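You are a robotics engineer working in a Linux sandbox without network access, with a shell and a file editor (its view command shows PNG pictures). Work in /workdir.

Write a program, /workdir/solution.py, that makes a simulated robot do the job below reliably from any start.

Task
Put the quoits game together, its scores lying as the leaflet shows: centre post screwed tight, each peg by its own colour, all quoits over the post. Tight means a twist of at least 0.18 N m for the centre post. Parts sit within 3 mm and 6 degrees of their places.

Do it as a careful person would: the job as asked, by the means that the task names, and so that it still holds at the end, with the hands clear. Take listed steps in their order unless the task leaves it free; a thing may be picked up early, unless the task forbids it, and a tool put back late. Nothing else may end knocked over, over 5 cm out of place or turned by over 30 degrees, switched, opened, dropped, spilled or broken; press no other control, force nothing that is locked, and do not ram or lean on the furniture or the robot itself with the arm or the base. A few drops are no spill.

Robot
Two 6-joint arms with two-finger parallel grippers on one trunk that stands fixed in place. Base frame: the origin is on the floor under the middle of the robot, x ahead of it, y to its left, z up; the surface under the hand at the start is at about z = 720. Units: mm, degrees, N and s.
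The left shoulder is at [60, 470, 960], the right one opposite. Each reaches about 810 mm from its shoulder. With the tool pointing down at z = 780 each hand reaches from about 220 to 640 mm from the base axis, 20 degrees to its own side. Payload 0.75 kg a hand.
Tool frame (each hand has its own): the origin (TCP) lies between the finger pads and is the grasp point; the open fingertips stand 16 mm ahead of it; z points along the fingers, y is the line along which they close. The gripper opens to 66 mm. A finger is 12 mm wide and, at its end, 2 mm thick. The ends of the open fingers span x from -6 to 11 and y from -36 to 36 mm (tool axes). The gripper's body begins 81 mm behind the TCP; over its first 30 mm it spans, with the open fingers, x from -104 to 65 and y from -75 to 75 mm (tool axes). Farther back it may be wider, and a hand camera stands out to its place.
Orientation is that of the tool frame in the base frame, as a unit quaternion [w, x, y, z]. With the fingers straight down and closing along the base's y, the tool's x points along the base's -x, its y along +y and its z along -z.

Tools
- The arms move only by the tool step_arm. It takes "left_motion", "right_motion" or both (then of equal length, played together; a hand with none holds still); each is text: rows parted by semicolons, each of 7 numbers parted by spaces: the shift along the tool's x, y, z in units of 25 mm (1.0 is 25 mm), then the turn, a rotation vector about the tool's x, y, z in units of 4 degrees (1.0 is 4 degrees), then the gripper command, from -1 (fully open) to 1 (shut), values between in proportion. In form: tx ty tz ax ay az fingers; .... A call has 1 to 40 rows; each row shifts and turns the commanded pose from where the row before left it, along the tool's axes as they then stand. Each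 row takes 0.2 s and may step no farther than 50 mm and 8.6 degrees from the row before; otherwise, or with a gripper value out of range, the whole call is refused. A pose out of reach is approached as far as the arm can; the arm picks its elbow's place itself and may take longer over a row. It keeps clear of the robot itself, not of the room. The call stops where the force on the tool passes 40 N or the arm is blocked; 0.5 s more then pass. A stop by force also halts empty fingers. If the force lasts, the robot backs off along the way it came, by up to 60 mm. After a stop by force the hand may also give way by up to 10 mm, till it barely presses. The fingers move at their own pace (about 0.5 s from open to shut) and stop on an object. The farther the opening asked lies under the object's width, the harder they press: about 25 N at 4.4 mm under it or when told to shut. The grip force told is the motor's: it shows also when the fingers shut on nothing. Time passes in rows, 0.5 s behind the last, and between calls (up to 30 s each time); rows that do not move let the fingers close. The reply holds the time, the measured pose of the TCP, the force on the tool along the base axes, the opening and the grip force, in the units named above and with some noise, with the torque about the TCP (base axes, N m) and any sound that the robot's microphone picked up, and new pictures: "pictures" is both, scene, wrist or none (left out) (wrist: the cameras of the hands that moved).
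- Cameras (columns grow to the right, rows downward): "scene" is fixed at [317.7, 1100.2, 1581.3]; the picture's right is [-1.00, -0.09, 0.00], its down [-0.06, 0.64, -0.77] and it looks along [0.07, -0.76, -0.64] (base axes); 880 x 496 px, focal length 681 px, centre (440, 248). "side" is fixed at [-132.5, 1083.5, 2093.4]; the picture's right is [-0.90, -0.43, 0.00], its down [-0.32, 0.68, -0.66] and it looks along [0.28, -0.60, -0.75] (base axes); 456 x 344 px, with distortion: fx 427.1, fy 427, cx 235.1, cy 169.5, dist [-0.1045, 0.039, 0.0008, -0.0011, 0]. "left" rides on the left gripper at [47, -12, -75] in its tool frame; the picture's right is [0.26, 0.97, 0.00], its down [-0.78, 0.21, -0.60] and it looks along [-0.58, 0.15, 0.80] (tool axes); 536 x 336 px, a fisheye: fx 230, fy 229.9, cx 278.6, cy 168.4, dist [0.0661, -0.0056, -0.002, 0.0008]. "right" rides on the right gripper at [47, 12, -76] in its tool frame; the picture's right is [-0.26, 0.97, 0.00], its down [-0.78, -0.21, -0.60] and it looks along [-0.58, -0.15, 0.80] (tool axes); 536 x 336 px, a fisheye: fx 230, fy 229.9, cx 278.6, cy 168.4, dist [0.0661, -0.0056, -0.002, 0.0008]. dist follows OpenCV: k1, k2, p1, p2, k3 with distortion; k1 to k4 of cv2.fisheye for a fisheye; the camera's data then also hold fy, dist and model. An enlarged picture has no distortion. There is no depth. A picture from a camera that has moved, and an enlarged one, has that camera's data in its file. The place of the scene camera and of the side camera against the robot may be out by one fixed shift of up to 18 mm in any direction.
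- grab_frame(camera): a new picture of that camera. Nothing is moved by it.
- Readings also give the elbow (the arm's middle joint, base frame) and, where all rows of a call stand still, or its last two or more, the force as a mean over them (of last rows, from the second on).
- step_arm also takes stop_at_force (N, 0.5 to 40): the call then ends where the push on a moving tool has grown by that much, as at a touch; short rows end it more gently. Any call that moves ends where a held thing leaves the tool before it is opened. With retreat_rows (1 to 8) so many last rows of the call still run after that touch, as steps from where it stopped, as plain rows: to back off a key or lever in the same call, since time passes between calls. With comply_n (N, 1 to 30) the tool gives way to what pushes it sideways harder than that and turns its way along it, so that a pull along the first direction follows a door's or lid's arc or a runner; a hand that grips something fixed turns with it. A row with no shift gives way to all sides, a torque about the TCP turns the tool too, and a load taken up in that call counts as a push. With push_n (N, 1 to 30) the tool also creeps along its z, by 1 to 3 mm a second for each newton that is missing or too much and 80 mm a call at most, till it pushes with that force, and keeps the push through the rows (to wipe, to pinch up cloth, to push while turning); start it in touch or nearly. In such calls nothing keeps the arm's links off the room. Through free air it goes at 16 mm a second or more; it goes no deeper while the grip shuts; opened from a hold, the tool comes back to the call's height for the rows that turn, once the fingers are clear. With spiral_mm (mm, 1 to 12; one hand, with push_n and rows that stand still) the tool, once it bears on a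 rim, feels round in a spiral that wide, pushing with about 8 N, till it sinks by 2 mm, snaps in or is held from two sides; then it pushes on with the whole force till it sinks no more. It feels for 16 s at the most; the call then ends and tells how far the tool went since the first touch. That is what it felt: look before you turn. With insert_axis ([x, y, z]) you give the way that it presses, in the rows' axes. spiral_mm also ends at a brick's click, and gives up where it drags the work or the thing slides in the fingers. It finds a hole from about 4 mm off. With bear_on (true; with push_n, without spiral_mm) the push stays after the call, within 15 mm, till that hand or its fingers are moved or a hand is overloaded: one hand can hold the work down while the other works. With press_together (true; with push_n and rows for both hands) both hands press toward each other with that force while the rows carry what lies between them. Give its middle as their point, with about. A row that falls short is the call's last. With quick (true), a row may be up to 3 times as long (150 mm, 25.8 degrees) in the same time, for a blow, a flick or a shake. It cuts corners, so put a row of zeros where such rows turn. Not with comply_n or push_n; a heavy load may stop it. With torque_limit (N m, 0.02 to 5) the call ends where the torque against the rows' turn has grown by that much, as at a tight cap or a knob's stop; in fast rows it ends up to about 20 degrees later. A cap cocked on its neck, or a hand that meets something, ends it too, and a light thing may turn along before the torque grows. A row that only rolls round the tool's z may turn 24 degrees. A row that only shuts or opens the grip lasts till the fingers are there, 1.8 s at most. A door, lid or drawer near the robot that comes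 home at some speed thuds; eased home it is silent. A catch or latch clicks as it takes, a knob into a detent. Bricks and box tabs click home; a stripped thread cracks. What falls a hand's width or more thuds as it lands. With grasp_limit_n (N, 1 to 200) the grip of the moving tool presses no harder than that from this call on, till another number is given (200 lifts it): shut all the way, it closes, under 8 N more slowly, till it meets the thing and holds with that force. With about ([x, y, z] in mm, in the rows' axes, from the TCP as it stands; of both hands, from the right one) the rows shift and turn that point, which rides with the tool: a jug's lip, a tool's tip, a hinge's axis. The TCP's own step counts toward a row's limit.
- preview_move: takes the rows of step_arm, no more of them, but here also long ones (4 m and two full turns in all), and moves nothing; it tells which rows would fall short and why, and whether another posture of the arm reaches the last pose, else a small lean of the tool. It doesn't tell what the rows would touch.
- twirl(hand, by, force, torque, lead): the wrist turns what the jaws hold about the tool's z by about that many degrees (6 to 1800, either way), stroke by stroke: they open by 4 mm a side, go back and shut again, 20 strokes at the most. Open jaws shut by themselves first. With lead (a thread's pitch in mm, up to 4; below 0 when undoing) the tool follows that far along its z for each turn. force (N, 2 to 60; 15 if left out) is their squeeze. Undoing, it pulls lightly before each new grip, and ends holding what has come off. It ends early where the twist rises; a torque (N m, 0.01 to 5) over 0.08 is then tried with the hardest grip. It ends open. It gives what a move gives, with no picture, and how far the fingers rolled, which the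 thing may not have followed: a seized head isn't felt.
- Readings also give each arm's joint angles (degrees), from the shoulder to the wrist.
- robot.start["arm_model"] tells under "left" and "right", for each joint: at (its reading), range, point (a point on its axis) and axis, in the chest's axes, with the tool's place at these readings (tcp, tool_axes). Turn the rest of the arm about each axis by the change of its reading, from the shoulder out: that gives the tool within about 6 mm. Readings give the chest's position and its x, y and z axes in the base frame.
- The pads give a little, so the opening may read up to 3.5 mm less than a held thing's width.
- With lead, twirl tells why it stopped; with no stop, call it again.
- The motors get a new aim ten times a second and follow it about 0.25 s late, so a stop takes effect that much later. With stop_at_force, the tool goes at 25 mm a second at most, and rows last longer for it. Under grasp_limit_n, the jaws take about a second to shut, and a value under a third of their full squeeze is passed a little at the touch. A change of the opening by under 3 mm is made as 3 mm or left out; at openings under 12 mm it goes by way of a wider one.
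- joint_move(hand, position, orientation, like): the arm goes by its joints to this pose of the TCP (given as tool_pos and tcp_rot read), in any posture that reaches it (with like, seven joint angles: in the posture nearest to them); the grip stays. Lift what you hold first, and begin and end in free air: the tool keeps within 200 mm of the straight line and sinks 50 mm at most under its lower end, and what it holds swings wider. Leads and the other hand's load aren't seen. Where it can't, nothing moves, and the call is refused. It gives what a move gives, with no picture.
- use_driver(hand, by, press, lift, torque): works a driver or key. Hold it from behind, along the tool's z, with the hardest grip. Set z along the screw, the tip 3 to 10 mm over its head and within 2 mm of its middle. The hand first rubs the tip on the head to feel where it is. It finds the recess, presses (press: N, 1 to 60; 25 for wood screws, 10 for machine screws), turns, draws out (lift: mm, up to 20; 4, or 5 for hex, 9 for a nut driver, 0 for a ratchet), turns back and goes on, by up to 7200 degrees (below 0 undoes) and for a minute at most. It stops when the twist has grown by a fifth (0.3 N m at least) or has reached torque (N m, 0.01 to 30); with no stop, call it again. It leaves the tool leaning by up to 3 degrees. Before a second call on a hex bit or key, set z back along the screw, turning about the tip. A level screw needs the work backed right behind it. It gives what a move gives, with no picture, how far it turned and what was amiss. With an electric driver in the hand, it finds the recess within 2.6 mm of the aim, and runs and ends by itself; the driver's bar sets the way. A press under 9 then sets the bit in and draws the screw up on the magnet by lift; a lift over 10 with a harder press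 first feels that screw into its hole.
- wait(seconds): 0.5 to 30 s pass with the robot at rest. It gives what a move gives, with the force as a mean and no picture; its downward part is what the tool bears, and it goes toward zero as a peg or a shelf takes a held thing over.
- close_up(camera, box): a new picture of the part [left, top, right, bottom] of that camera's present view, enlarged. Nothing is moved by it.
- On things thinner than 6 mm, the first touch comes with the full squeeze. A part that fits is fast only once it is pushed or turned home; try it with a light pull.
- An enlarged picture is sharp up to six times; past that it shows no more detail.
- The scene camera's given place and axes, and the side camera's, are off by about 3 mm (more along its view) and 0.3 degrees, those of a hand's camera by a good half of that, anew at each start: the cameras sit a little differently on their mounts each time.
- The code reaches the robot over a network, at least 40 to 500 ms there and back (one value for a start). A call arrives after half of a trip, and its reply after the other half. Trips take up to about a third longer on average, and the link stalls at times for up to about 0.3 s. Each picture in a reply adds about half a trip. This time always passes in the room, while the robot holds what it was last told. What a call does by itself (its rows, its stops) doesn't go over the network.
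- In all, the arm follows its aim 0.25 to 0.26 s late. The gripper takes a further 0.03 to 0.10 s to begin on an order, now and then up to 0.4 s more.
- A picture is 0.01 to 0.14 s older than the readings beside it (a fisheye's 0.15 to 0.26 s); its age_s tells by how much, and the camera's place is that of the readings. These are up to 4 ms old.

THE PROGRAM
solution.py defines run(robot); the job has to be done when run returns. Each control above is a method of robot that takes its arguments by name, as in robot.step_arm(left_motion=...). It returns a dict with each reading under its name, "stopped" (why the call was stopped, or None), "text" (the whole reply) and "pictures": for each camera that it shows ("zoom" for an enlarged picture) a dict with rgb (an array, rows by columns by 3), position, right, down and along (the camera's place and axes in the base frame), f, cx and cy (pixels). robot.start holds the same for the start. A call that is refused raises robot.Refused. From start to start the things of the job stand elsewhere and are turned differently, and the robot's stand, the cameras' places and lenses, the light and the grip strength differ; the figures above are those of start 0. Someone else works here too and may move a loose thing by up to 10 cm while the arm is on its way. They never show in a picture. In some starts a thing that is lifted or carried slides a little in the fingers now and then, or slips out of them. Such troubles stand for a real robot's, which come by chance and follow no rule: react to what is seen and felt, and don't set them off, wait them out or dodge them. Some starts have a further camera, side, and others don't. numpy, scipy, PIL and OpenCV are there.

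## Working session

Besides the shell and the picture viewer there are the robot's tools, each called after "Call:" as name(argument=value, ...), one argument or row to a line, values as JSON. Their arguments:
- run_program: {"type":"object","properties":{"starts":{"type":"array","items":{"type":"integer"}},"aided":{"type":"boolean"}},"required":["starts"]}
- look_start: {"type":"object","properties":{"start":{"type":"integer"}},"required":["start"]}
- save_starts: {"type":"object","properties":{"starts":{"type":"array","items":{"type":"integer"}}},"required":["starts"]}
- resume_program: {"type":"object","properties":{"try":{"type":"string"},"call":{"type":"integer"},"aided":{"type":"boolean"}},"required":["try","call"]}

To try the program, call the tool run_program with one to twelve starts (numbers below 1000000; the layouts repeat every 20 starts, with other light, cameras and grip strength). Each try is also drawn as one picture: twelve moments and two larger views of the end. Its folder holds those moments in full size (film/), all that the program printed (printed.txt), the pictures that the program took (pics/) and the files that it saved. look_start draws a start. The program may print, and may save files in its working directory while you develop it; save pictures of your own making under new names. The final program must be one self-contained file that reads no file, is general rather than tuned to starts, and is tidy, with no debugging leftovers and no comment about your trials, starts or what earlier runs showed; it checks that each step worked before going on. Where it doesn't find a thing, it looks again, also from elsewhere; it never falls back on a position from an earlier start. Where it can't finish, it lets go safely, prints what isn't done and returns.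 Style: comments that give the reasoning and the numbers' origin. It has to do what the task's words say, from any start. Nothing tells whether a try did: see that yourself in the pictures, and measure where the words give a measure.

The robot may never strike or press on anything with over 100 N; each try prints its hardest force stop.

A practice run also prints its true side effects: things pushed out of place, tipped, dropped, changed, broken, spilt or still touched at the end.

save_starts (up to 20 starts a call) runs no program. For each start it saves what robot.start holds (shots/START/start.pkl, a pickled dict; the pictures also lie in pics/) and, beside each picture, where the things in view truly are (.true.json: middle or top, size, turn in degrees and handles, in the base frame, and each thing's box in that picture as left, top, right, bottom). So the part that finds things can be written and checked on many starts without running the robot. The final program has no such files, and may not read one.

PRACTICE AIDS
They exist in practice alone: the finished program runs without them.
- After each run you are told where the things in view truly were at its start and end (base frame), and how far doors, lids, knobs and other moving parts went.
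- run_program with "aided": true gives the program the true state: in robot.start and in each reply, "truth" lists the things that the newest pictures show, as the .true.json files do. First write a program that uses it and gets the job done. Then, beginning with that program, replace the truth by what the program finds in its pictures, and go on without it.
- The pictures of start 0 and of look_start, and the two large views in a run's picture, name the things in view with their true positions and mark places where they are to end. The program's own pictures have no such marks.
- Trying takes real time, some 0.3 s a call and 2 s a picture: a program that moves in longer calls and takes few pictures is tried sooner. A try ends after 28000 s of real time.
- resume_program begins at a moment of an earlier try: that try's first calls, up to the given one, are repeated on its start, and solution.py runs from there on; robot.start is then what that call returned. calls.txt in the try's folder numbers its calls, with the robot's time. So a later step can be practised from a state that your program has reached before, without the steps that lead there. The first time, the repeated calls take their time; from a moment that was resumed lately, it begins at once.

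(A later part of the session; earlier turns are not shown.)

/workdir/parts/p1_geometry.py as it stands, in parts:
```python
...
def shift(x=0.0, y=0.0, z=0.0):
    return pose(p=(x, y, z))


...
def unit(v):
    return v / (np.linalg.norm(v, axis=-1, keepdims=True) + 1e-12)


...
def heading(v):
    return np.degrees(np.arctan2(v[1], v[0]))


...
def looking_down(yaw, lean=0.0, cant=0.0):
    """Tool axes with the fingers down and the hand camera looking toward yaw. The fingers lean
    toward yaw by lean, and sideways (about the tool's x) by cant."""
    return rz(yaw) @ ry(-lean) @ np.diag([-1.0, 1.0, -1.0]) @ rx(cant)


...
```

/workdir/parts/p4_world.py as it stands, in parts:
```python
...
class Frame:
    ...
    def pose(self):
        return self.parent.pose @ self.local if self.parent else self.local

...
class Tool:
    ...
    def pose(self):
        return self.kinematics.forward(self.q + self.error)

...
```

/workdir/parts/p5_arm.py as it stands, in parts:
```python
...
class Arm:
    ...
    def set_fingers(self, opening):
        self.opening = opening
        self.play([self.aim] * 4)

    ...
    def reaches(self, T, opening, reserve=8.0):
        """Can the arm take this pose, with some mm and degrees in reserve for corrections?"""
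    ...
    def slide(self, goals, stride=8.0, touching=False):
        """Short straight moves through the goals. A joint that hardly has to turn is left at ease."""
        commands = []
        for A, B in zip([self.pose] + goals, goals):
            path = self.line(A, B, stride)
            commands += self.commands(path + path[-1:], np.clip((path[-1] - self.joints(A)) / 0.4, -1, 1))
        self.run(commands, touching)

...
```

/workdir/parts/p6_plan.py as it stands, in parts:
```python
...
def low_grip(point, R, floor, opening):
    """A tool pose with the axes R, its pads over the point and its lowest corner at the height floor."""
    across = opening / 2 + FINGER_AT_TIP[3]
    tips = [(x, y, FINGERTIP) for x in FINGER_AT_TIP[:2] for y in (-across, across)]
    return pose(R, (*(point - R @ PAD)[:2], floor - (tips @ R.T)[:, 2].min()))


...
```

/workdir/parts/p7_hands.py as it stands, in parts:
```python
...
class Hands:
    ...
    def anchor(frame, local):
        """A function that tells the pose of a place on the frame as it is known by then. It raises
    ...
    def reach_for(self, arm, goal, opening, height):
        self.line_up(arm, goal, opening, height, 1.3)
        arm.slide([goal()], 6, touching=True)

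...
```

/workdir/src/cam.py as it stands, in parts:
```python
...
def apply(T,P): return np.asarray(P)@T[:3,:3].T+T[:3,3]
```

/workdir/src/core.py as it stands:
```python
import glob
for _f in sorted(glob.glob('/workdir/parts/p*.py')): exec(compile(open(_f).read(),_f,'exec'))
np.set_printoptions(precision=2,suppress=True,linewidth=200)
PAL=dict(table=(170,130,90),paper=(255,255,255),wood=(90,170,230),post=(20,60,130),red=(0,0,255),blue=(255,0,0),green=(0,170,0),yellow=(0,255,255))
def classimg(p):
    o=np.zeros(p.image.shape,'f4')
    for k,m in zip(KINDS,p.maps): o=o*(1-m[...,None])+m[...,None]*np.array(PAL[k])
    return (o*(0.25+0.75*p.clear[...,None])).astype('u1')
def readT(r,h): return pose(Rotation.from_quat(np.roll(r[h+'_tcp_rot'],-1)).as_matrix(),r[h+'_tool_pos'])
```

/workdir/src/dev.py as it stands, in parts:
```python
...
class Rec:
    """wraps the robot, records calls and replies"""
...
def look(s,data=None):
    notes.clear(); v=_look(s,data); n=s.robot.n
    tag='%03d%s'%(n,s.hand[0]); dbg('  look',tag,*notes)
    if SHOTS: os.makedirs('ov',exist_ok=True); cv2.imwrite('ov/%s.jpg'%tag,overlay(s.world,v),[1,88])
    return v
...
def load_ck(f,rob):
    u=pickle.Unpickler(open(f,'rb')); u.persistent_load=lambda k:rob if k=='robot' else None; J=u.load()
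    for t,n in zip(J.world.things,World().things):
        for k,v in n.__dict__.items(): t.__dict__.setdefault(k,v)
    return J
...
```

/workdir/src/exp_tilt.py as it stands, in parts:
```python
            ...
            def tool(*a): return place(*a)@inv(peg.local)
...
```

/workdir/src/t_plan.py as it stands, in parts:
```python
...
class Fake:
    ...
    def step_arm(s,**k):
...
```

View /workdir/v/di2.png

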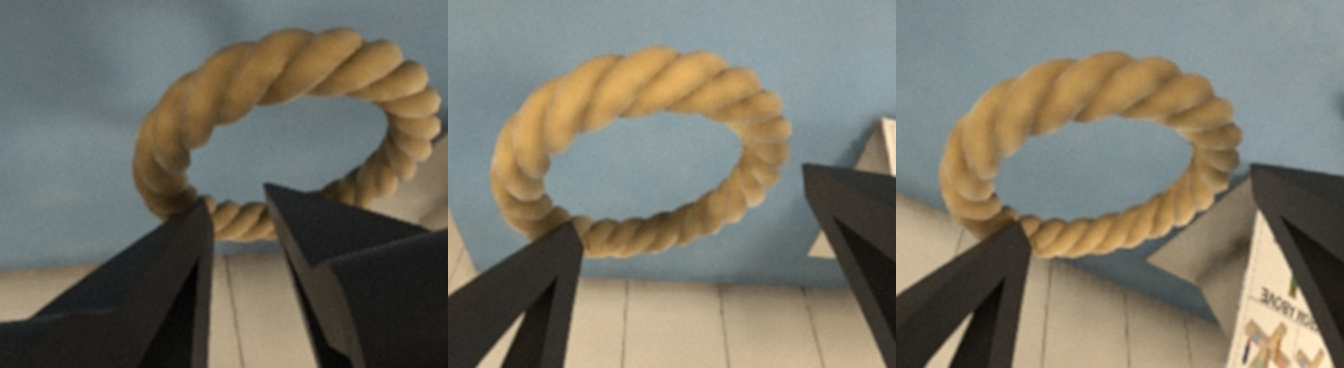

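```bash
cd /workdir; cat > solution.py <<'E'
def run(robot):
    def f(o,n=3,**k):
        r=robot.step_arm(right_motion=';'.join(['0 0 0 0 0 0 %.4f'%(1-o/33)]*n),**k)
        u=[u for u in r.get('truth') or () if 'rope' in u['name'] and u['centre'][0]>500]
        print(round(o,1),k,r['right_width'],r['right_grip_force'],(r['stopped'] or '')[:40],u and (u[0]['centre'],u[0]['tilt']))
    robot.grab_frame(camera='right')
    for k in range(9): f(28+3.3*k)
    f(16,4)
    f(56,5,grasp_limit_n=4); f(16,6); f(56,5,grasp_limit_n=9); f(16,6); f(56,4,grasp_limit_n=200); f(16,4)
E
```

```text
(no output)
```

Call:
resume_program(
  try="032_start24",
  call=541,
  aided=true,
)

```text
start 24: the program ran to its end; ended at 1143 s after 17 calls; force stops 1, the hardest at 40 N; side effects: none; picture: runs/033_start24/film.png
truly, at the start (base frame, mm): lower cross bar middle [347.0, 73.0, 739.0], turned -169.0 degrees; upper cross bar middle [354.0, -65.0, 732.0], turned 8.0 degrees; red quoit peg middle [350.0, 436.0, 772.0], turned -83.0 degrees; blue quoit peg middle [338.0, 539.0, 772.0], turned -83.0 degrees; green quoit peg middle [356.0, 384.0, 772.0], turned -83.0 degrees; yellow quoit peg middle [344.0, 487.0, 772.0], turned -83.0 degrees; rope quoit middle [225.0, -282.0, 727.0], turned -31.0 degrees; rope quoit middle [352.0, -216.0, 727.0], turned -42.0 degrees; rope quoit middle [651.0, -110.0, 727.0], turned -34.0 degrees; centre post middle [267.0, 270.0, 733.0], turned -44.0 degrees; leaflet middle [626.0, 228.0, 853.0], turned -84.0 degrees
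truly, at the end (base frame, mm): lower cross bar middle [348.0, 118.0, 739.0], turned 129.0 degrees; upper cross bar middle [348.0, 118.0, 732.0], turned -140.0 degrees; red quoit peg middle [422.0, 26.0, 770.0], turned -148.0 degrees; blue quoit peg middle [273.0, 210.0, 770.0], turned -119.0 degrees; green quoit peg middle [257.0, 42.0, 770.0], turned 139.0 degrees; yellow quoit peg middle [438.0, 194.0, 770.0], turned -28.0 degrees; rope quoit middle [347.0, 119.0, 751.0], turned -140.0 degrees; rope quoit middle [347.0, 118.0, 765.0], turned 72.0 degrees; rope quoit middle [650.0, -107.0, 727.0], turned -34.0 degrees; centre post middle [348.0, 118.0, 795.0], turned -89.0 degrees; leaflet middle [626.0, 228.0, 853.0], turned -84.0 degrees
28.0 {} 27.9 0.1  ([651.0, -110.0, 727.0], 0)
31.3 {} 30.9 0.0  ([651.0, -110.0, 727.0], 0)
34.6 {} 34.8 0.0  ([651.0, -111.0, 727.0], 0)
37.9 {} 37.6 0.2  ([651.0, -111.0, 727.0], 0)
41.2 {} 39.8 0.0  ([651.0, -111.0, 727.0], 0)
44.5 {} 43.9 0.1  ([651.0, -109.0, 727.0], 0)
47.8 {} 46.5 0.0  ([651.0, -109.0, 727.0], 1)
51.1 {} 48.2 0.1  ([651.0, -109.0, 727.0], 0)
54.4 {} 48.4 0.1  ([651.0, -109.0, 727.0], 0)
16 {} 16.2 0.0  ([651.0, -109.0, 727.0], 0)
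56 {'grasp_limit_n': 4} 47.8 0.2  ([651.0, -108.0, 727.0], 0)
16 {} 15.5 0.4  ([651.0, -109.0, 727.0], 0)
56 {'grasp_limit_n': 9} 48.0 0.0  ([650.0, -108.0, 727.0], 0)
16 {} 15.5 0.1  ([650.0, -108.0, 727.0], 0)
56 {'grasp_limit_n': 200} 48.1 0.1  ([650.0, -107.0, 727.0], 0)
16 {} 16.1 0.1  ([650.0, -107.0, 727.0], 0)
```

```bash
cd /workdir; cat > solution.py <<'E'
import os; os.environ["OMP_NUM_THREADS"]=os.environ["OPENBLAS_NUM_THREADS"]="1"
import sys; sys.path.insert(0,"/workdir/src")
from dev import *
def run(robot):
    rob=Rec(robot); self=J=load_ck('/workdir/runs/032_start24/ck_532.pkl',rob)
    quoit=J.world.quoits[0]; arm=J.arms[1]
    out, floor = unit((quoit.pose[:3, 3] - arm.kinematics.shoulder) * (1, 1, 0)), self.world.table.pose[2, 3]
    for short, lean in itertools.product((6, 12, 18), (22, 30, 36, 42)):
        hook=low_grip(quoit.pose[:3, 3] - short * out, looking_down(heading(out), lean), floor, 16)
        if arm.reaches(hook,16,5.0): break
    print(short,lean,floor,quoit.pose[:3,3],arm.tool.error)
    self.reach_for(arm, self.anchor(quoit, inv(quoit.pose) @ hook), 16, 28)
    def ring(): u=[u for u in rob.truth if 'rope' in u['name'] and u['centre'][0]>450][0]; return np.array(u['centre'])
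    arm.look(); print('tip',apply(arm.pose,(7.8,0,16)),apply(arm.pose,(-1.8,0,16)),quoit.pose[:3,3]); T=arm.pose
    for k,dz in enumerate((2,2,4,4,0,0,-3,-3)):
        arm.set_fingers(56); w=arm.width
        arm.slide([shift(*(-60*out*(1-k%2)+dz*UP))@T],6,touching=True); a=ring(); w2=arm.width; F=arm.reply['right_contact_force']
        arm.set_fingers(16); b=ring(); print(k,dz,w,w2,a,b-a,F,apply(arm.pose,(7.8,0,16)))
        if np.linalg.norm(b-a)>10: break
        arm.slide([shift(*(-60*out*(1-k%2)+dz*UP))@T],6,touching=True)
E
```

```text
(no output)
```

Call:
resume_program(
  try="032_start24",
  call=532,
  aided=true,
)

```text
start 24: the program ran to its end; ended at 1098 s after 10 calls; force stops 1, the hardest at 40 N; side effects: qt ring2 is still touched; picture: runs/034_start24/film.png
truly, at the start (base frame, mm): lower cross bar middle [347.0, 73.0, 739.0], turned -169.0 degrees; upper cross bar middle [354.0, -65.0, 732.0], turned 8.0 degrees; red quoit peg middle [350.0, 436.0, 772.0], turned -83.0 degrees; blue quoit peg middle [338.0, 539.0, 772.0], turned -83.0 degrees; green quoit peg middle [356.0, 384.0, 772.0], turned -83.0 degrees; yellow quoit peg middle [344.0, 487.0, 772.0], turned -83.0 degrees; rope quoit middle [225.0, -282.0, 727.0], turned -31.0 degrees; rope quoit middle [352.0, -216.0, 727.0], turned -42.0 degrees; rope quoit middle [651.0, -110.0, 727.0], turned -34.0 degrees; centre post middle [267.0, 270.0, 733.0], turned -44.0 degrees; leaflet middle [626.0, 228.0, 853.0], turned -84.0 degrees
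truly, at the end (base frame, mm): lower cross bar middle [348.0, 118.0, 739.0], turned 129.0 degrees; upper cross bar middle [348.0, 118.0, 732.0], turned -140.0 degrees; red quoit peg middle [422.0, 26.0, 770.0], turned -148.0 degrees; blue quoit peg middle [273.0, 210.0, 770.0], turned -119.0 degrees; green quoit peg middle [257.0, 42.0, 770.0], turned 139.0 degrees; yellow quoit peg middle [438.0, 194.0, 770.0], turned -28.0 degrees; rope quoit middle [347.0, 119.0, 751.0], turned -140.0 degrees; rope quoit middle [347.0, 118.0, 765.0], turned 72.0 degrees; rope quoit middle [592.0, -134.0, 727.0], turned -28.0 degrees; centre post middle [348.0, 118.0, 795.0], turned -89.0 degrees; leaflet middle [626.0, 228.0, 853.0], turned -84.0 degrees
6 36 720.2308474066604 [ 653.22 -107.17  727.39] [-0.73 -0.57  0.8   3.15 -0.55  1.63]
tip [ 649.38 -111.47  721.54] [ 655.96 -107.34  727.18] [ 652.54 -107.61  727.57]
0 2 47.7 48.2 [ 600. -141.  727.] [-8.  7.  0.] [7.7, 5.8, -0.9] [ 603.99 -145.78  729.73]
```

```bash
cd /workdir && cp src/sol_dev.py solution.py && cat solution.py && wc -l parts/*.py && cat src/core.py && cat parts/p1_geometry.py parts/p2_shapes.py
```

```text
import os; os.environ["OMP_NUM_THREADS"]=os.environ["OPENBLAS_NUM_THREADS"]="1"
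import sys; sys.path.insert(0,"/workdir/src")
from dev import *
cv2.setNumThreads(1)
def run(robot):
    rob=Rec(robot); core.run(rob); dbg('END',rob.n,rob.clock)
   152 parts/p1_geometry.py
   234 parts/p2_shapes.py
   202 parts/p3_vision.py
   429 parts/p4_world.py
   285 parts/p5_arm.py
   226 parts/p6_plan.py
   320 parts/p7_hands.py
   313 parts/p8_job.py
  2161 total
import glob
for _f in sorted(glob.glob('/workdir/parts/p*.py')): exec(compile(open(_f).read(),_f,'exec'))
np.set_printoptions(precision=2,suppress=True,linewidth=200)
PAL=dict(table=(170,130,90),paper=(255,255,255),wood=(90,170,230),post=(20,60,130),red=(0,0,255),blue=(255,0,0),green=(0,170,0),yellow=(0,255,255))
def classimg(p):
    o=np.zeros(p.image.shape,'f4')
    for k,m in zip(KINDS,p.maps): o=o*(1-m[...,None])+m[...,None]*np.array(PAL[k])
    return (o*(0.25+0.75*p.clear[...,None])).astype('u1')
def readT(r,h): return pose(Rotation.from_quat(np.roll(r[h+'_tcp_rot'],-1)).as_matrix(),r[h+'_tool_pos'])
import collections
import contextlib
import functools
import itertools

import cv2
import numpy as np
from scipy.spatial import ConvexHull
from scipy.spatial.transform import Rotation

# ---------------------------------------------------------------------------------------------
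# Poses and arm kinematics. Poses are 4 x 4 matrices, lengths are mm and angles degrees.
# ---------------------------------------------------------------------------------------------

UP = np.array([0.0, 0.0, 1.0])


def rot(vector):
    return cv2.Rodrigues(np.radians(np.asarray(vector, float)))[0]


def rotvec(R):
    """Rotation vector of R. The short formula loses its axis near a half turn."""
    v = np.array([R[2, 1] - R[1, 2], R[0, 2] - R[2, 0], R[1, 0] - R[0, 1]]) / 2
    sine, cosine = np.linalg.norm(v), (np.trace(R) - 1) / 2
    if cosine < -0.9:
        return Rotation.from_matrix(R).as_rotvec(degrees=True)
    return np.degrees(v * (np.arctan2(sine, cosine) / sine if sine > 1e-9 else 1.0))


def rx(angle):
    return rot((angle, 0, 0))


def ry(angle):
    return rot((0, angle, 0))


def rz(angle):
    return rot((0, 0, angle))


def pose(R=np.eye(3), p=(0, 0, 0)):
    T = np.eye(4)
    T[:3, :3], T[:3, 3] = R, p
    return T


def shift(x=0.0, y=0.0, z=0.0):
    return pose(p=(x, y, z))


def inv(T):
    return pose(T[:3, :3].T, -T[:3, :3].T @ T[:3, 3])


def apply(T, points):
    return np.asarray(points) @ T[:3, :3].T + T[:3, 3]


def twist(six):
    return pose(rot(six[3:]), six[:3])


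def untwist(T):
    return np.concatenate([T[:3, 3], rotvec(T[:3, :3])])


def adjoint(T):
    """Carries a twist from the frame T into the frame in which T is given."""
    R = T[:3, :3]
    return np.block([[R, np.radians(np.cross(T[:3, 3], R.T).T)], [0 * R, R]])


def unit(v):
    return v / (np.linalg.norm(v, axis=-1, keepdims=True) + 1e-12)


def distance(A, B):
    return np.linalg.norm(A[:3, 3] - B[:3, 3])


def heading(v):
    return np.degrees(np.arctan2(v[1], v[0]))


def wrap(angle):
    return (angle + 180) % 360 - 180


def angle_between(a, b):
    return np.degrees(np.arccos(np.clip(unit(a) @ unit(b), -1, 1)))


def turn_onto(a, b):
    """The least rotation that takes direction a to direction b."""
    return rot(unit(np.cross(a, b)) * angle_between(a, b))


def looking_down(yaw, lean=0.0, cant=0.0):
    """Tool axes with the fingers down and the hand camera looking toward yaw. The fingers lean
    toward yaw by lean, and sideways (about the tool's x) by cant."""
    return rz(yaw) @ ry(-lean) @ np.diag([-1.0, 1.0, -1.0]) @ rx(cant)


class Kinematics:
    """Closed form for one arm: waist, shoulder, elbow and a spherical wrist, elbow up."""

    TOOL_IN_LINK = np.array([[0, 0, 1], [0, 1, 0], [-1, 0, 0.0]])

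    def __init__(self, model, chest):
        points, at = np.array(model["point"]), model["at"]
        upper = points[3] - points[1]
        self.shoulder = points[1] + chest
        self.side = np.sign(model["axis"][0][2])  # the left arm's waist and rolls count backward
        self.upper = np.linalg.norm(upper)
        self.fore = np.linalg.norm(points[5] - points[3])
        self.hand = np.linalg.norm(model["tcp"] - points[5])
        forward = rz(self.side * at[0])[:, 0]
        self.crank = np.degrees(np.arctan2(upper @ forward, upper[2])) - at[1]
        self.low, self.high = np.delete(model["range"], 2, axis=0).T  # the third joint is a dummy
        self.stretch = self.upper + self.fore

    def forward(self, q):
        waist = rz(self.side * q[0])
        fore = waist @ ry(q[1] + q[2] - 90)
        hand = fore @ rx(self.side * q[3]) @ ry(q[4]) @ rx(self.side * q[5])
        p = (self.shoulder + waist @ ry(q[1] + self.crank)[:, 2] * self.upper
             + fore[:, 0] * self.fore + hand[:, 0] * self.hand)
        return pose(hand @ self.TOOL_IN_LINK, p)

    def wrist(self, T):
        """The wrist's centre, from the shoulder."""
        return T[:3, 3] - self.hand * T[:3, 2] - self.shoulder

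    def inverse(self, T, spare=0.1):
        """Joint angles for T. A wrist beyond the arm's stretch less spare is drawn in to that."""
        w = self.wrist(T)
        d = min(np.linalg.norm(w), self.stretch - spare)
        a, b = self.upper, self.fore
        azimuth = heading(w)
        rise = np.degrees(np.arctan2(np.hypot(w[0], w[1]), w[2])
                          - np.arccos(np.clip((a * a + d * d - b * b) / (2 * a * d), -1, 1)))
        bend = np.degrees(np.arccos(np.clip((d * d - a * a - b * b) / (2 * a * b), -1, 1)))
        M = (rz(azimuth) @ ry(rise + bend - 90)).T @ T[:3, :3] @ self.TOOL_IN_LINK.T
        roll, pitch, spin = np.degrees([np.arctan2(M[1, 0], -M[2, 0]),
                                        np.arccos(np.clip(M[0, 0], -1, 1)),
                                        np.arctan2(M[0, 1], M[0, 2])])
        return np.array([self.side * azimuth, rise - self.crank, bend + self.crank,
                         self.side * roll, pitch, self.side * spin])


# ---------------------------------------------------------------------------------------------
# Shapes of the kit and of the gripper, measured in enlarged pictures.
# ---------------------------------------------------------------------------------------------

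BAR_HALF, BAR_WIDTH, BAR_HEIGHT = 140.0, 44.0, 24.0
NOTCH_HALF = 22.6        # the half-lap joint leaves 0.6 mm a side
STUD_TOP = 38.0          # over the table; the stud is an M8 bolt
STUD_PITCH = 1.25
HOLE_AT, HOLE_RADIUS = 118.0, 7.5
LABEL_FROM, LABEL_TO = 66.0, 106.0
POST_RADIUS, POST_LENGTH = 13.0, 103.0
PEG_RADIUS, PEG_LENGTH, TENON_RADIUS, TENON_LENGTH = 10.0, 86.0, 7.1, 17.0
RING_RADIUS, ROPE_RADIUS = 34.0, 7.0
RACK_HALF, RACK_FLOOR = 105.0, 9.0  # the rack's holes end that far over the table
LEAFLET_HALF, LEAFLET_DEPTH, LEAFLET_HEIGHT = 210.0, 193.0, 265.0
FINGERTIP = 16.0         # ahead of the TCP
PAD = np.array([2.5, 0.0, 8.0])  # middle of the part of the fingers that bears, in the tool frame
PAD_GIVE = np.array([-5.5, 3.0])  # the opening reads up to 3.5 mm under a held thing's width
FULL_OPENING = 66.0
COLOURS = ("red", "blue", "green", "yellow")

# What lies on the inner side of an edge: a colour, or a step in brightness.
KINDS = ("table", "paper", "wood", "post") + COLOURS + ("lighter", "darker")
NO_EDGE = -1


class Shape:
    """Edge samples to match with pictures, and convex solids for hiding and for clearance.

    A sample lies between two faces. It is an outline where just one of them faces the camera,
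    and a crease or a printed mark where both do; each case has its own kind or none."""

    def __init__(self):
        self.rows, self.solids, self.cloud = [], [], np.zeros((0, 3))
        self.marks = []      # (colour, point) for patches by which the thing is first found
        self.round = False   # the same at any turn about its z
        self.span = BAR_WIDTH + PAD_GIVE  # the openings that are read while the fingers hold it
        self.roughness = 0.3  # mm by which its real outline may stray from the model's

    def add(self, points, along, normal1, normal2, inward, outline=None, crease=None, twin=(0, 0, 0)):
        """twin leads to a parallel edge that blurs into this one when the two are seen close."""
        kinds = [KINDS.index(k) if k else NO_EDGE for k in (outline, crease)]
        columns = (points, along, normal1, normal2, inward, twin, kinds)
        self.rows.append(np.hstack([np.broadcast_to(c, (len(points), np.shape(c)[-1])) for c in columns]))

    def line(self, a, b, *faces, step=4.0, **kinds):
        a, b = np.array(a, float), np.array(b, float)
        length = np.linalg.norm(b - a)
        s = np.linspace(1.5, length - 1.5, max(2, int(length / step)))  # corners are rounded by blur
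        self.add(a + s[:, None] * unit(b - a), unit(b - a), *faces, **kinds)

    def hole(self, x, radius):
        a = np.linspace(0, 2 * np.pi, int(2.6 * radius), endpoint=False)
        out = np.column_stack([np.cos(a), np.sin(a), 0 * a])
        self.add(out * radius + (x, 0, BAR_HEIGHT), np.cross(UP, out), UP, UP, -out, crease="darker")

    def revolve(self, profile, kind, sides=48):
        """A surface of revolution about z; profile is (r, z) points with the solid on their left."""
        profile, half, self.round = np.array(profile, float), np.pi / sides, True
        self.marks.append((kind, UP * (profile[:, 1].min() + profile[:, 1].max()) / 2))

        def ring(r, z, turn=0.0):
            a = np.arange(sides) * 2 * half + turn
            return np.column_stack([r * np.cos(a), r * np.sin(a), np.full(sides, z)])

        steps = np.diff(profile, axis=0)
        normals = unit(steps[:, ::-1] * (1, -1))
        for i, (step, normal) in enumerate(zip(steps, normals)):
            count = max(1, round(np.linalg.norm(step) / 3))
            for s in (np.arange(count) + 0.5) / count:
                self.add(ring(*profile[i] + s * step), unit(ring(*step)), ring(*normal, -half),
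                         ring(*normal, half), -ring(*normal), outline=kind)
            if i:
                self.add(ring(*profile[i], half), np.cross(UP, ring(1, 0, half)), ring(*normals[i - 1], half),
                         ring(*normal, half), -unit(ring(*normals[i - 1] + normal, half)), outline=kind)

    def solid(self, corners, spacing=12.0):
        """Adds the convex hull of the corners, and points on its faces at about that spacing."""
        corners = np.array(corners, float)
        hull = ConvexHull(corners)
        self.solids.append(np.unique(hull.equations.round(6), axis=0))
        points = []
        for a, b, c in corners[hull.simplices]:
            n = int(max(np.linalg.norm(d) for d in (a - b, b - c, c - a)) * 2 / spacing) + 1
            i, j = np.array([(i, j) for i in range(n + 1) for j in range(n + 1 - i)]).T / n
            points.append(a + i[:, None] * (b - a) + j[:, None] * (c - a))
        points = np.vstack(points)
        points = points[np.unique(np.floor(points / spacing), axis=0, return_index=True)[1]]
        self.cloud = np.vstack([self.cloud, corners, points])

    def box(self, xs, ys, zs, **options):
        self.solid(list(itertools.product(xs, ys, zs)), **options)

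    def drum(self, radius, z0, z1):
        a = np.arange(12) * np.pi / 6
        r = radius * 1.02  # a twelve-sided prism that straddles the circle
        self.solid([(r * np.cos(t), r * np.sin(t), z) for t in a for z in (z0, z1)])

    def done(self):
        self.samples = np.vstack(self.rows) if self.rows else np.zeros((0, 20))
        self.middle = (self.cloud.min(0) + self.cloud.max(0)) / 2
        self.size = np.linalg.norm(self.cloud - self.middle, axis=1).max()
        return self

    def edges(self, eye):
        """The edges seen from eye: points, tangents, inward directions, twins and kinds."""
        s = self.samples
        view = eye - s[:, :3]
        front1, front2 = (s[:, 6:9] * view).sum(1) > 0, (s[:, 9:12] * view).sum(1) > 0
        steep = (s[:, 6:9] * unit(view)).sum(1) > 0.3  # seen flatter, marks run into each other
        kinds = np.select([front1 != front2, front2 & steep], [s[:, 18], s[:, 19]], NO_EDGE).astype(int)
        keep = kinds != NO_EDGE
        s, view = s[keep], view[keep]
        across = unit(np.cross(s[:, 3:6], view))
        across *= np.where((across * s[:, 12:15]).sum(1) < 0, -1, 1)[:, None]
        return s[:, :3], s[:, 3:6], across, s[:, 15:18] * front2[keep, None], kinds[keep]


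def plank(shape, half, top_spans, foot_spans):
    """Outline of a wooden plank lying on z = 0, its long edges only within the given spans."""
    y, z = BAR_WIDTH / 2, BAR_HEIGHT
    for sign in (-1, 1):
        side, end = np.array([0.0, sign, 0]), np.array([sign, 0.0, 0])
        tops = [((a, sign * y), (b, sign * y), side) for a, b in top_spans]
        feet = [((a, sign * y), (b, sign * y), side) for a, b in foot_spans]
        tip = [((sign * half, -y), (sign * half, y), end)]
        for a, b, face in tops + tip:
            shape.line((*a, z), (*b, z), UP, face, -face, outline="wood", crease="lighter", twin=-z * UP)
        for a, b, face in feet + tip:
            shape.line((*a, 0), (*b, 0), -UP, face, UP, outline="wood", twin=z * UP)


def bar_shape(lower, colours):
    """A cross bar along x, with colours[0] on its -x arm. The lower one is notched from above."""
    shape, y, z = Shape(), BAR_WIDTH / 2, BAR_HEIGHT
    inner = [(-LABEL_FROM, -NOTCH_HALF), (NOTCH_HALF, LABEL_FROM)] if lower else [(-LABEL_FROM, LABEL_FROM)]
    arms = [(-BAR_HALF, -NOTCH_HALF), (NOTCH_HALF, BAR_HALF)]
    # Beside a label only 2 mm of wood show, too little for a clean edge.
    plank(shape, BAR_HALF, inner + [(-BAR_HALF, -LABEL_TO), (LABEL_TO, BAR_HALF)], arms)
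    for sign, colour, arm in zip((-1, 1), colours, arms):
        out = np.array([sign, 0.0, 0])
        shape.hole(sign * HOLE_AT, HOLE_RADIUS)
        for x, inward in ((LABEL_FROM, out), (LABEL_TO, -out)):
            shape.line((sign * x, 2 - y, z), (sign * x, y - 2, z), UP, UP, inward, crease=colour, step=2.5)
        shape.box(arm, (-y, y), (0, z))
        shape.marks.append((colour, out * (LABEL_FROM + LABEL_TO) / 2 + z * UP))
    if lower:
        shape.box((-NOTCH_HALF, NOTCH_HALF), (-y, y), (0, z / 2))
        shape.drum(4, z / 2, STUD_TOP)
    else:
        shape.box((-NOTCH_HALF, NOTCH_HALF), (-y, y), (z / 2, z))
        shape.hole(0, 4.8)
    return shape.done()


def rack_shape():
    shape, span = Shape(), [(-RACK_HALF, RACK_HALF)]
    plank(shape, RACK_HALF, span, span)
    shape.box(span[0], (-BAR_WIDTH / 2, BAR_WIDTH / 2), (0, BAR_HEIGHT))
    return shape.done()


def post_shape():
    """z runs from the flat end, which has the nut, to the dome."""
    shape = Shape()
    shape.revolve([(0, 0), (POST_RADIUS, 0), (POST_RADIUS, 89.3), (10.6, 98.3), (5, POST_LENGTH), (0, POST_LENGTH)], "post")
    shape.drum(POST_RADIUS, 0, POST_LENGTH)
    shape.span = 2 * POST_RADIUS + PAD_GIVE
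    return shape.done()


def peg_shape(colour):
    """z runs from the tenon's end to the dome."""
    shape = Shape()
    shape.revolve([(0, TENON_LENGTH), (PEG_RADIUS, TENON_LENGTH), (PEG_RADIUS, 74.5), (8.3, 81.2), (3.7, 85.2),
                   (0, PEG_LENGTH)], colour)
    shape.drum(PEG_RADIUS, TENON_LENGTH, PEG_LENGTH)
    shape.drum(TENON_RADIUS, 0, TENON_LENGTH)
    shape.span = 2 * PEG_RADIUS + PAD_GIVE
    return shape.done()


def ring_shape():
    """A quoit about z, centred. The twisted strands show a mean outline 0.6 mm within their crests."""
    shape, a, r = Shape(), np.radians(np.arange(0, 391, 30)), ROPE_RADIUS - 0.6
    shape.revolve(list(zip(RING_RADIUS + r * np.cos(a), r * np.sin(a))), "wood")
    shape.drum(RING_RADIUS + ROPE_RADIUS, -ROPE_RADIUS, ROPE_RADIUS)
    shape.marks.append(("table", 0 * UP))
    shape.roughness = 1.0
    shape.span = 33, 52  # it is held from within: the 54 mm hole less the ends of both fingers
    return shape.done()


def leaflet_shape():
    """The origin is the middle of the sheet's lower edge; the sheet leans back along +x."""
    shape, top = Shape(), np.array([LEAFLET_DEPTH, 0, LEAFLET_HEIGHT])
    face, side = unit(np.cross(top, (0, 1, 0))), np.array([0.0, LEAFLET_HALF, 0])
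    shape.line(-side, side, face, face, top, crease="paper", step=8)
    for end in (-side, side):
        shape.line(end, end + 0.5 * top, face, face, -end, crease="paper", step=8)
    shape.solid([end + p for end in (-side, side) for p in (0 * top, top, top * (1, 0, 0))], spacing=60)
    return shape.done()


# A finger is a wedge. At its tip and then per mm back from it: its -x side, its +x side, and its
# inner and outer faces (counted outward from half the opening).
FINGER_AT_TIP = np.array([-1.8, 7.8, 0.0, 2.8])
FINGER_SLOPES = np.array([-0.35, 0.21, 0.10, 0.41])


@functools.lru_cache(maxsize=None)
def gripper_shape(opening):
    """The gripper in its tool frame. Only the finger ends have edges: they locate the camera."""
    shape = Shape()
    for sign in (-1, 1):
        def corners(back):
            x0, x1, inner, outer = FINGER_AT_TIP + back * FINGER_SLOPES
            return np.array([(x, sign * (opening / 2 + y), FINGERTIP - back) for x in (x0, x1) for y in (inner, outer)])

        tip, mid, out = corners(0), corners(30), np.array([0.0, sign, 0])
        facing = np.array([1.0, 0, -1])  # toward the camera
        shape.line(tip[3], corners(22)[3], facing, facing, (-1, -sign, 0), crease="darker", step=1.5)
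        shape.line(tip[0], tip[2], facing, facing, out - UP, crease="darker", step=1.2)
        shape.line(tip[0], mid[0], facing, facing, out + (1, 0, 0), crease="darker", step=1.5)
        shape.solid(np.vstack([tip, corners(62)]), spacing=8)
        root = [(6, -46), (30, -46), (46, -66), (46, -81), (6, -81)]
        shape.solid([(x, sign * (opening / 2 + y), z) for x in (-24, 25) for y, z in root])
    shape.box((-38, 34), (-76, 76), (-115, -81), spacing=14)     # rails
    shape.box((30, 65), (-24, 24), (-90, -63), spacing=14)       # hand camera, on either side
    shape.box((-115, -38), (-24, 24), (-147, -88), spacing=20)   # bracket opposite the camera
    shape.box((-36, 36), (-36, 36), (-235, -115), spacing=24)    # wrist
    return shape.done()
```

```bash
cd /workdir && cat parts/p3_vision.py
```

```text
# ---------------------------------------------------------------------------------------------
# Reading a hand camera's picture.
# ---------------------------------------------------------------------------------------------

def ramp(value, zero, one):
    return np.clip((value - zero) / (one - zero), 0, 1)


def sample(image, pixels):
    """Bilinear look-up at any array of pixels; zero outside the picture."""
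    flat = pixels.reshape(-1, 2).astype(np.float32)
    rows = len(flat) // 4096 + 1  # cv2.remap takes at most 32767 a side
    grid = np.resize(flat, (rows, min(len(flat) + 1, 4096), 2))
    values = cv2.remap(image, grid, None, cv2.INTER_LINEAR, borderMode=cv2.BORDER_CONSTANT)
    return values.reshape(-1, *image.shape[2:])[:len(flat)].reshape(pixels.shape[:-1] + image.shape[2:])


def blocked(eye, points, planes, margin):
    """Which sight lines from eye to the points pass through a convex solid grown by margin."""
    start = planes[:, :3] @ eye + planes[:, 3] - margin
    rate = (points - eye) @ planes[:, :3].T
    crossing = -start / np.where(abs(rate) < 1e-9, 1e-9, rate)
    enter = np.where(rate < 0, crossing, 0).max(1)
    leave = np.where(rate >= 0, crossing, 1).min(1)
    return np.maximum(enter, 0) < np.minimum(leave, 1)


def camera_pose(data):
    u, _, v = np.linalg.svd(np.column_stack([data["right"], data["down"], data["along"]]))
    return pose(u @ v, data["position"])


# A shape's pose in the camera's frame, the picture's normal equations (H, g) for a twist of that
# pose, the number of edge samples in view, and the share of them that fit.
Fit = collections.namedtuple("Fit", "pose H g in_view quality")


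class Picture:
    """One picture, with a map for each colour of the kit and a map of where it shows the room."""

    TABLE_TINT = np.array([-0.14, 0.08])  # log(R/G), log(B/G) of the table under neutral light

    def __init__(self, data):
        self.focal = np.array([data["f"], data.get("fy", data["f"])])
        self.centre = np.array([data["cx"], data["cy"]]) - 0.5
        self.fisheye = data["dist"] if data.get("model") == "fisheye" else None
        self.image = cv2.GaussianBlur(data["rgb"].astype(np.float32), (0, 0), 0.8)
        self.clear = np.ones(self.image.shape[:2], np.float32)

    def project(self, points):
        z = points[..., 2]
        if self.fisheye is None:
            gain = 1 / np.maximum(z, 1e-3)
        else:
            r = np.hypot(points[..., 0], points[..., 1]) + 1e-9
            angle = np.arctan2(r, z)
            a2, k = np.minimum(angle ** 2, 2.0), self.fisheye
            gain = angle * (1 + a2 * (k[0] + a2 * (k[1] + a2 * (k[2] + a2 * k[3])))) / r
        return points[..., :2] * gain[..., None] * self.focal + self.centre

    def rays(self, pixels):
        flat = (pixels - self.centre) / self.focal
        if self.fisheye is None:
            return unit(np.concatenate([flat, np.ones_like(flat[..., :1])], -1))
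        angles = np.linspace(0, 1.4, 200)
        radii = (self.project(np.column_stack([np.sin(angles), 0 * angles, np.cos(angles)]))[:, 0]
                 - self.centre[0]) / self.focal[0]
        angle = np.interp(np.linalg.norm(flat, axis=-1, keepdims=True), radii, angles)
        return np.concatenate([unit(flat) * np.sin(angle), np.cos(angle)], -1)

    def mask(self, tool, fingers):
        """Marks the fingers (tool: their frame in the camera's) and the lens's black rim."""
        height, width = self.clear.shape
        grid = np.stack(np.meshgrid(np.arange(1.5, width, 4), np.arange(1.5, height, 4)), -1)
        rays = self.rays(grid).reshape(-1, 3)
        hidden = rays[:, 2] < np.cos(np.radians(62))
        for planes in fingers:
            hidden |= blocked(inv(tool)[:3, 3], apply(inv(tool), rays * 200), planes, 0.8)
        small = (~hidden).reshape(grid.shape[:2]).astype(np.float32)
        self.clear = cv2.erode(cv2.resize(small, (width, height)), np.ones((3, 3)), borderValue=0)

    def classify(self, tint):
        """Makes the colour maps and returns the table's tint, from which they all are counted:
        that takes out the camera's colour cast. The limits lie midway between the kit's colours."""
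        logs = np.log(cv2.GaussianBlur(self.image, (0, 0), 0.7) + 6)
        chroma = logs[..., [0, 2]] - logs[..., [1]]
        light = self.image.max(2)
        some = chroma[::4, ::4][(self.clear[::4, ::4] > 0.9) & (light[::4, ::4] > 60)]
        for _ in range(5):
            near = some[np.linalg.norm(some - tint, axis=1) < 0.11]
            if len(near) > 300:
                tint = np.clip(np.median(near, axis=0), self.TABLE_TINT - 0.14, self.TABLE_TINT + 0.14)
        a, b = np.moveaxis(chroma - tint, 2, 0)
        glare, white = ramp(light, 215, 250), ramp(self.image.min(2), 215, 238)
        warm = ramp(a - b + 0.24 * glare, 0.44, 0.60) * (1 - white)  # colours pale as they clip
        maps = {
            "table": ramp(np.hypot(a, b), 0.19, 0.11) * ramp(light, 35, 55) * (1 - white),
            "paper": np.maximum(ramp(a - b, 0.12, 0.22) * ramp(a - b, 0.62, 0.5) * ramp(light, 85, 115), white),
            "wood": warm * ramp(a + 0.1 * glare, 0.05, 0.15) * ramp(a, 0.75, 0.6) * ramp(b, -0.95, -0.75),
            "post": warm * ramp(a, 0.40, 0.50) * ramp(a, 1.0, 0.85) * ramp(b, -0.9, -0.75),
            "red": ramp(a, 0.60, 0.76),
            "blue": ramp(b - a, 0.22, 0.36),
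            "green": ramp(a, -0.1, -0.22) * ramp(b, -0.2, -0.35),
            "yellow": ramp(b + 0.6 * a, -0.42, -0.54) * ramp(a, -0.1, 0.05),
        }
        self.maps = [maps[kind].astype(np.float32) for kind in KINDS[:-2]]
        self.grey = self.image.mean(2) + 4
        return tint

    def contrast(self, kind, inside, outside):
        """How well pairs of pixels show an edge of that kind between them, from 0 to 1."""
        if kind < len(self.maps):
            return sample(self.maps[kind], inside) * (1 - sample(self.maps[kind], outside))
        ratio = (sample(self.grey, inside) + 1) / (sample(self.grey, outside) + 1)
        return ramp(ratio, 1.04, 1.16) if KINDS[kind] == "lighter" else ramp(ratio, 0.85, 0.65)

    def agreement(self, shape, M, moves, gap):
        """How well the shape at M (in the camera's frame), shifted by each of the moves, lies on
        its colours, tested gap mm to both sides of its edges. Each colour counts alike, so that
        the labels tell the bars' ends apart. Hidden edges count as a quarter."""
        points, _, across, _, kinds = shape.edges(inv(M)[:3, 3])
        total, groups = np.zeros(len(moves)), [k for k in set(kinds) if k < len(self.maps)]
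        for kind in groups:
            chosen = np.flatnonzero(kinds == kind)
            chosen = chosen[::len(chosen) // 40 + 1]
            inside, outside = (self.project(apply(M, points[chosen] + d * across[chosen]) + moves[:, None])
                               for d in (gap, -gap))
            known = sample(self.clear, inside) * sample(self.clear, outside)
            total += (known * self.contrast(kind, inside, outside) + (1 - known) * 0.25).mean(1)
        return total / max(len(groups), 1)

    def trace(self, shape, M, reach, visible):
        """Seeks each edge of the shape at M up to reach pixels to its sides. Returns the kinds of
        the samples in view and, for those found: point, pixel, normal in the picture and kind."""
        points, along, across, twins, kinds = shape.edges(inv(M)[:3, 3])
        pixels = self.project(apply(M, points))
        tangent = unit(self.project(apply(M, points + 0.3 * along)) - pixels)
        normal = tangent[:, ::-1] * (1, -1)
        normal *= np.sign(((self.project(apply(M, points + 0.3 * across)) - pixels) * normal).sum(1))[:, None]
        apart = abs(((self.project(apply(M, points + twins)) - pixels) * normal).sum(1))
        keep = np.flatnonzero(((apart == 0) | (apart > 3.5)) & visible(points, pixels))
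        keep = keep[np.unique(pixels[keep] // 2, axis=0, return_index=True)[1]]  # closer ones tell nothing new
        if not len(keep):
            return kinds[keep], points[keep], pixels[keep], normal[keep], kinds[keep]
        points, pixels, tangent, normal, kinds = (v[keep] for v in (points, pixels, tangent, normal, kinds))
        steps = np.arange(-reach - 1, reach + 1.01, 0.5)
        across_edge = pixels[:, None] + steps[:, None] * normal[:, None]
        profile = sum(sample(self.image, across_edge + d * tangent[:, None]) for d in (-1, 0, 1)) / 3
        slope = np.linalg.norm(profile[:, 2:] - profile[:, :-2], axis=2)
        before, here, after = slope[:, :-2], slope[:, 1:-1], slope[:, 2:]
        merit = here * (here >= before) * (here > after) * (here > 5) * np.exp(-0.5 * (steps[2:-2] / (reach + 1)) ** 2)
        for kind in set(kinds):  # 2.5 px from an edge even a soft lens shows the true colour
            rows = kinds == kind
            at, side = across_edge[rows, 2:-2], 2.5 * normal[rows, None]
            # Gloss can wash out a paint's colour, so there any edge will do for want of a better.
            least = 0.2 if KINDS[kind] in COLOURS + ("post",) else 0.0
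            merit[rows] *= np.maximum(ramp(self.contrast(kind, at + side, at - side), 0.2, 0.6), least)
        best = np.arange(len(merit)), merit.argmax(1)
        bend = np.minimum(before[best] - 2 * here[best] + after[best], -1e-6)
        offset = steps[2:-2][best[1]] + 0.25 * (before[best] - after[best]) / bend
        found = merit[best] > 0
        return kinds, points[found], (pixels + offset[:, None] * normal)[found], normal[found], kinds[found]

    def fit(self, shape, M, spread, visible, reaches):
        """Refines the pose M, known with the covariance spread, on the picture's edges.

        Each kind of edge may be displaced as a whole (blur and glare do that). A sample is taken
        to be good to 0.5 px, several times its noise, as neighbours share their errors."""
        guess, bias, n = M, np.zeros(len(KINDS)), len(KINDS)
        prior = np.zeros((6 + n, 6 + n))
        prior[:6, :6], prior[6:, 6:] = np.linalg.inv(spread), np.eye(n) / 0.35 ** 2
        nudges = [twist(0.01 * e) for e in np.eye(6)]
        for reach in reaches:
            in_view, points, pixels, normal, kinds = self.trace(shape, M, reach, visible)
            if len(points) < 12:
                return Fit(M, None, None, len(in_view), 0.0)
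            rough = shape.roughness * self.focal[0] / np.linalg.norm(apply(M, points), axis=1)
            for limit in reach / np.array([2.0, 3.0, 4.0]):
                base, *moved = [((self.project(apply(T, points)) - pixels) * normal).sum(1)
                                for T in [M] + [M @ nudge for nudge in nudges]]
                J = np.column_stack([(m - base) / 0.01 for m in moved] + [np.eye(n)[kinds]])
                miss = base + bias[kinds]
                weight = 1 / (1 + miss ** 2 / (limit ** 2 + rough ** 2)) ** 2 / (0.5 ** 2 + rough ** 2)
                H, g = J.T @ (J * weight[:, None]), J.T @ (weight * miss)
                step = -np.linalg.solve(H + prior, g + prior @ np.concatenate([untwist(inv(guess) @ M), bias]))
                M, bias = M @ twist(step[:6]), bias + step[6:]
        g = g + H @ step
        mix = H[:6, 6:] @ np.linalg.inv(H[6:, 6:] + prior[6:, 6:])
        # Labels and holes get an equal say: a bar shifted along itself still fits its long edges.
        # Creases show only in some light and get none.
        due, met = np.bincount(in_view, minlength=n), np.bincount(kinds[abs(miss) < 0.9 + rough], minlength=n)
        say = np.minimum(due, 24) * (np.arange(n) != KINDS.index("lighter"))
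        return Fit(M, H[:6, :6] - mix @ H[6:, :6], g[:6] - mix @ (g[6:] + prior[6:, 6:] @ bias),
                   len(in_view), say @ (met / np.maximum(due, 1)) / max(say.sum(), 1))

    def blobs(self, kind, least=12):
        """Rays to the middles of the patches of one colour, the largest first."""
        patches = ((self.maps[KINDS.index(kind)] * self.clear) > 0.5).astype(np.uint8)
        patches = cv2.morphologyEx(patches, cv2.MORPH_OPEN, np.ones((3, 3)))
        _, _, stats, middles = cv2.connectedComponentsWithStats(patches)
        order = [i for i in np.argsort(-stats[:, cv2.CC_STAT_AREA]) if i and stats[i, cv2.CC_STAT_AREA] >= least]
        return self.rays(middles[order])
```

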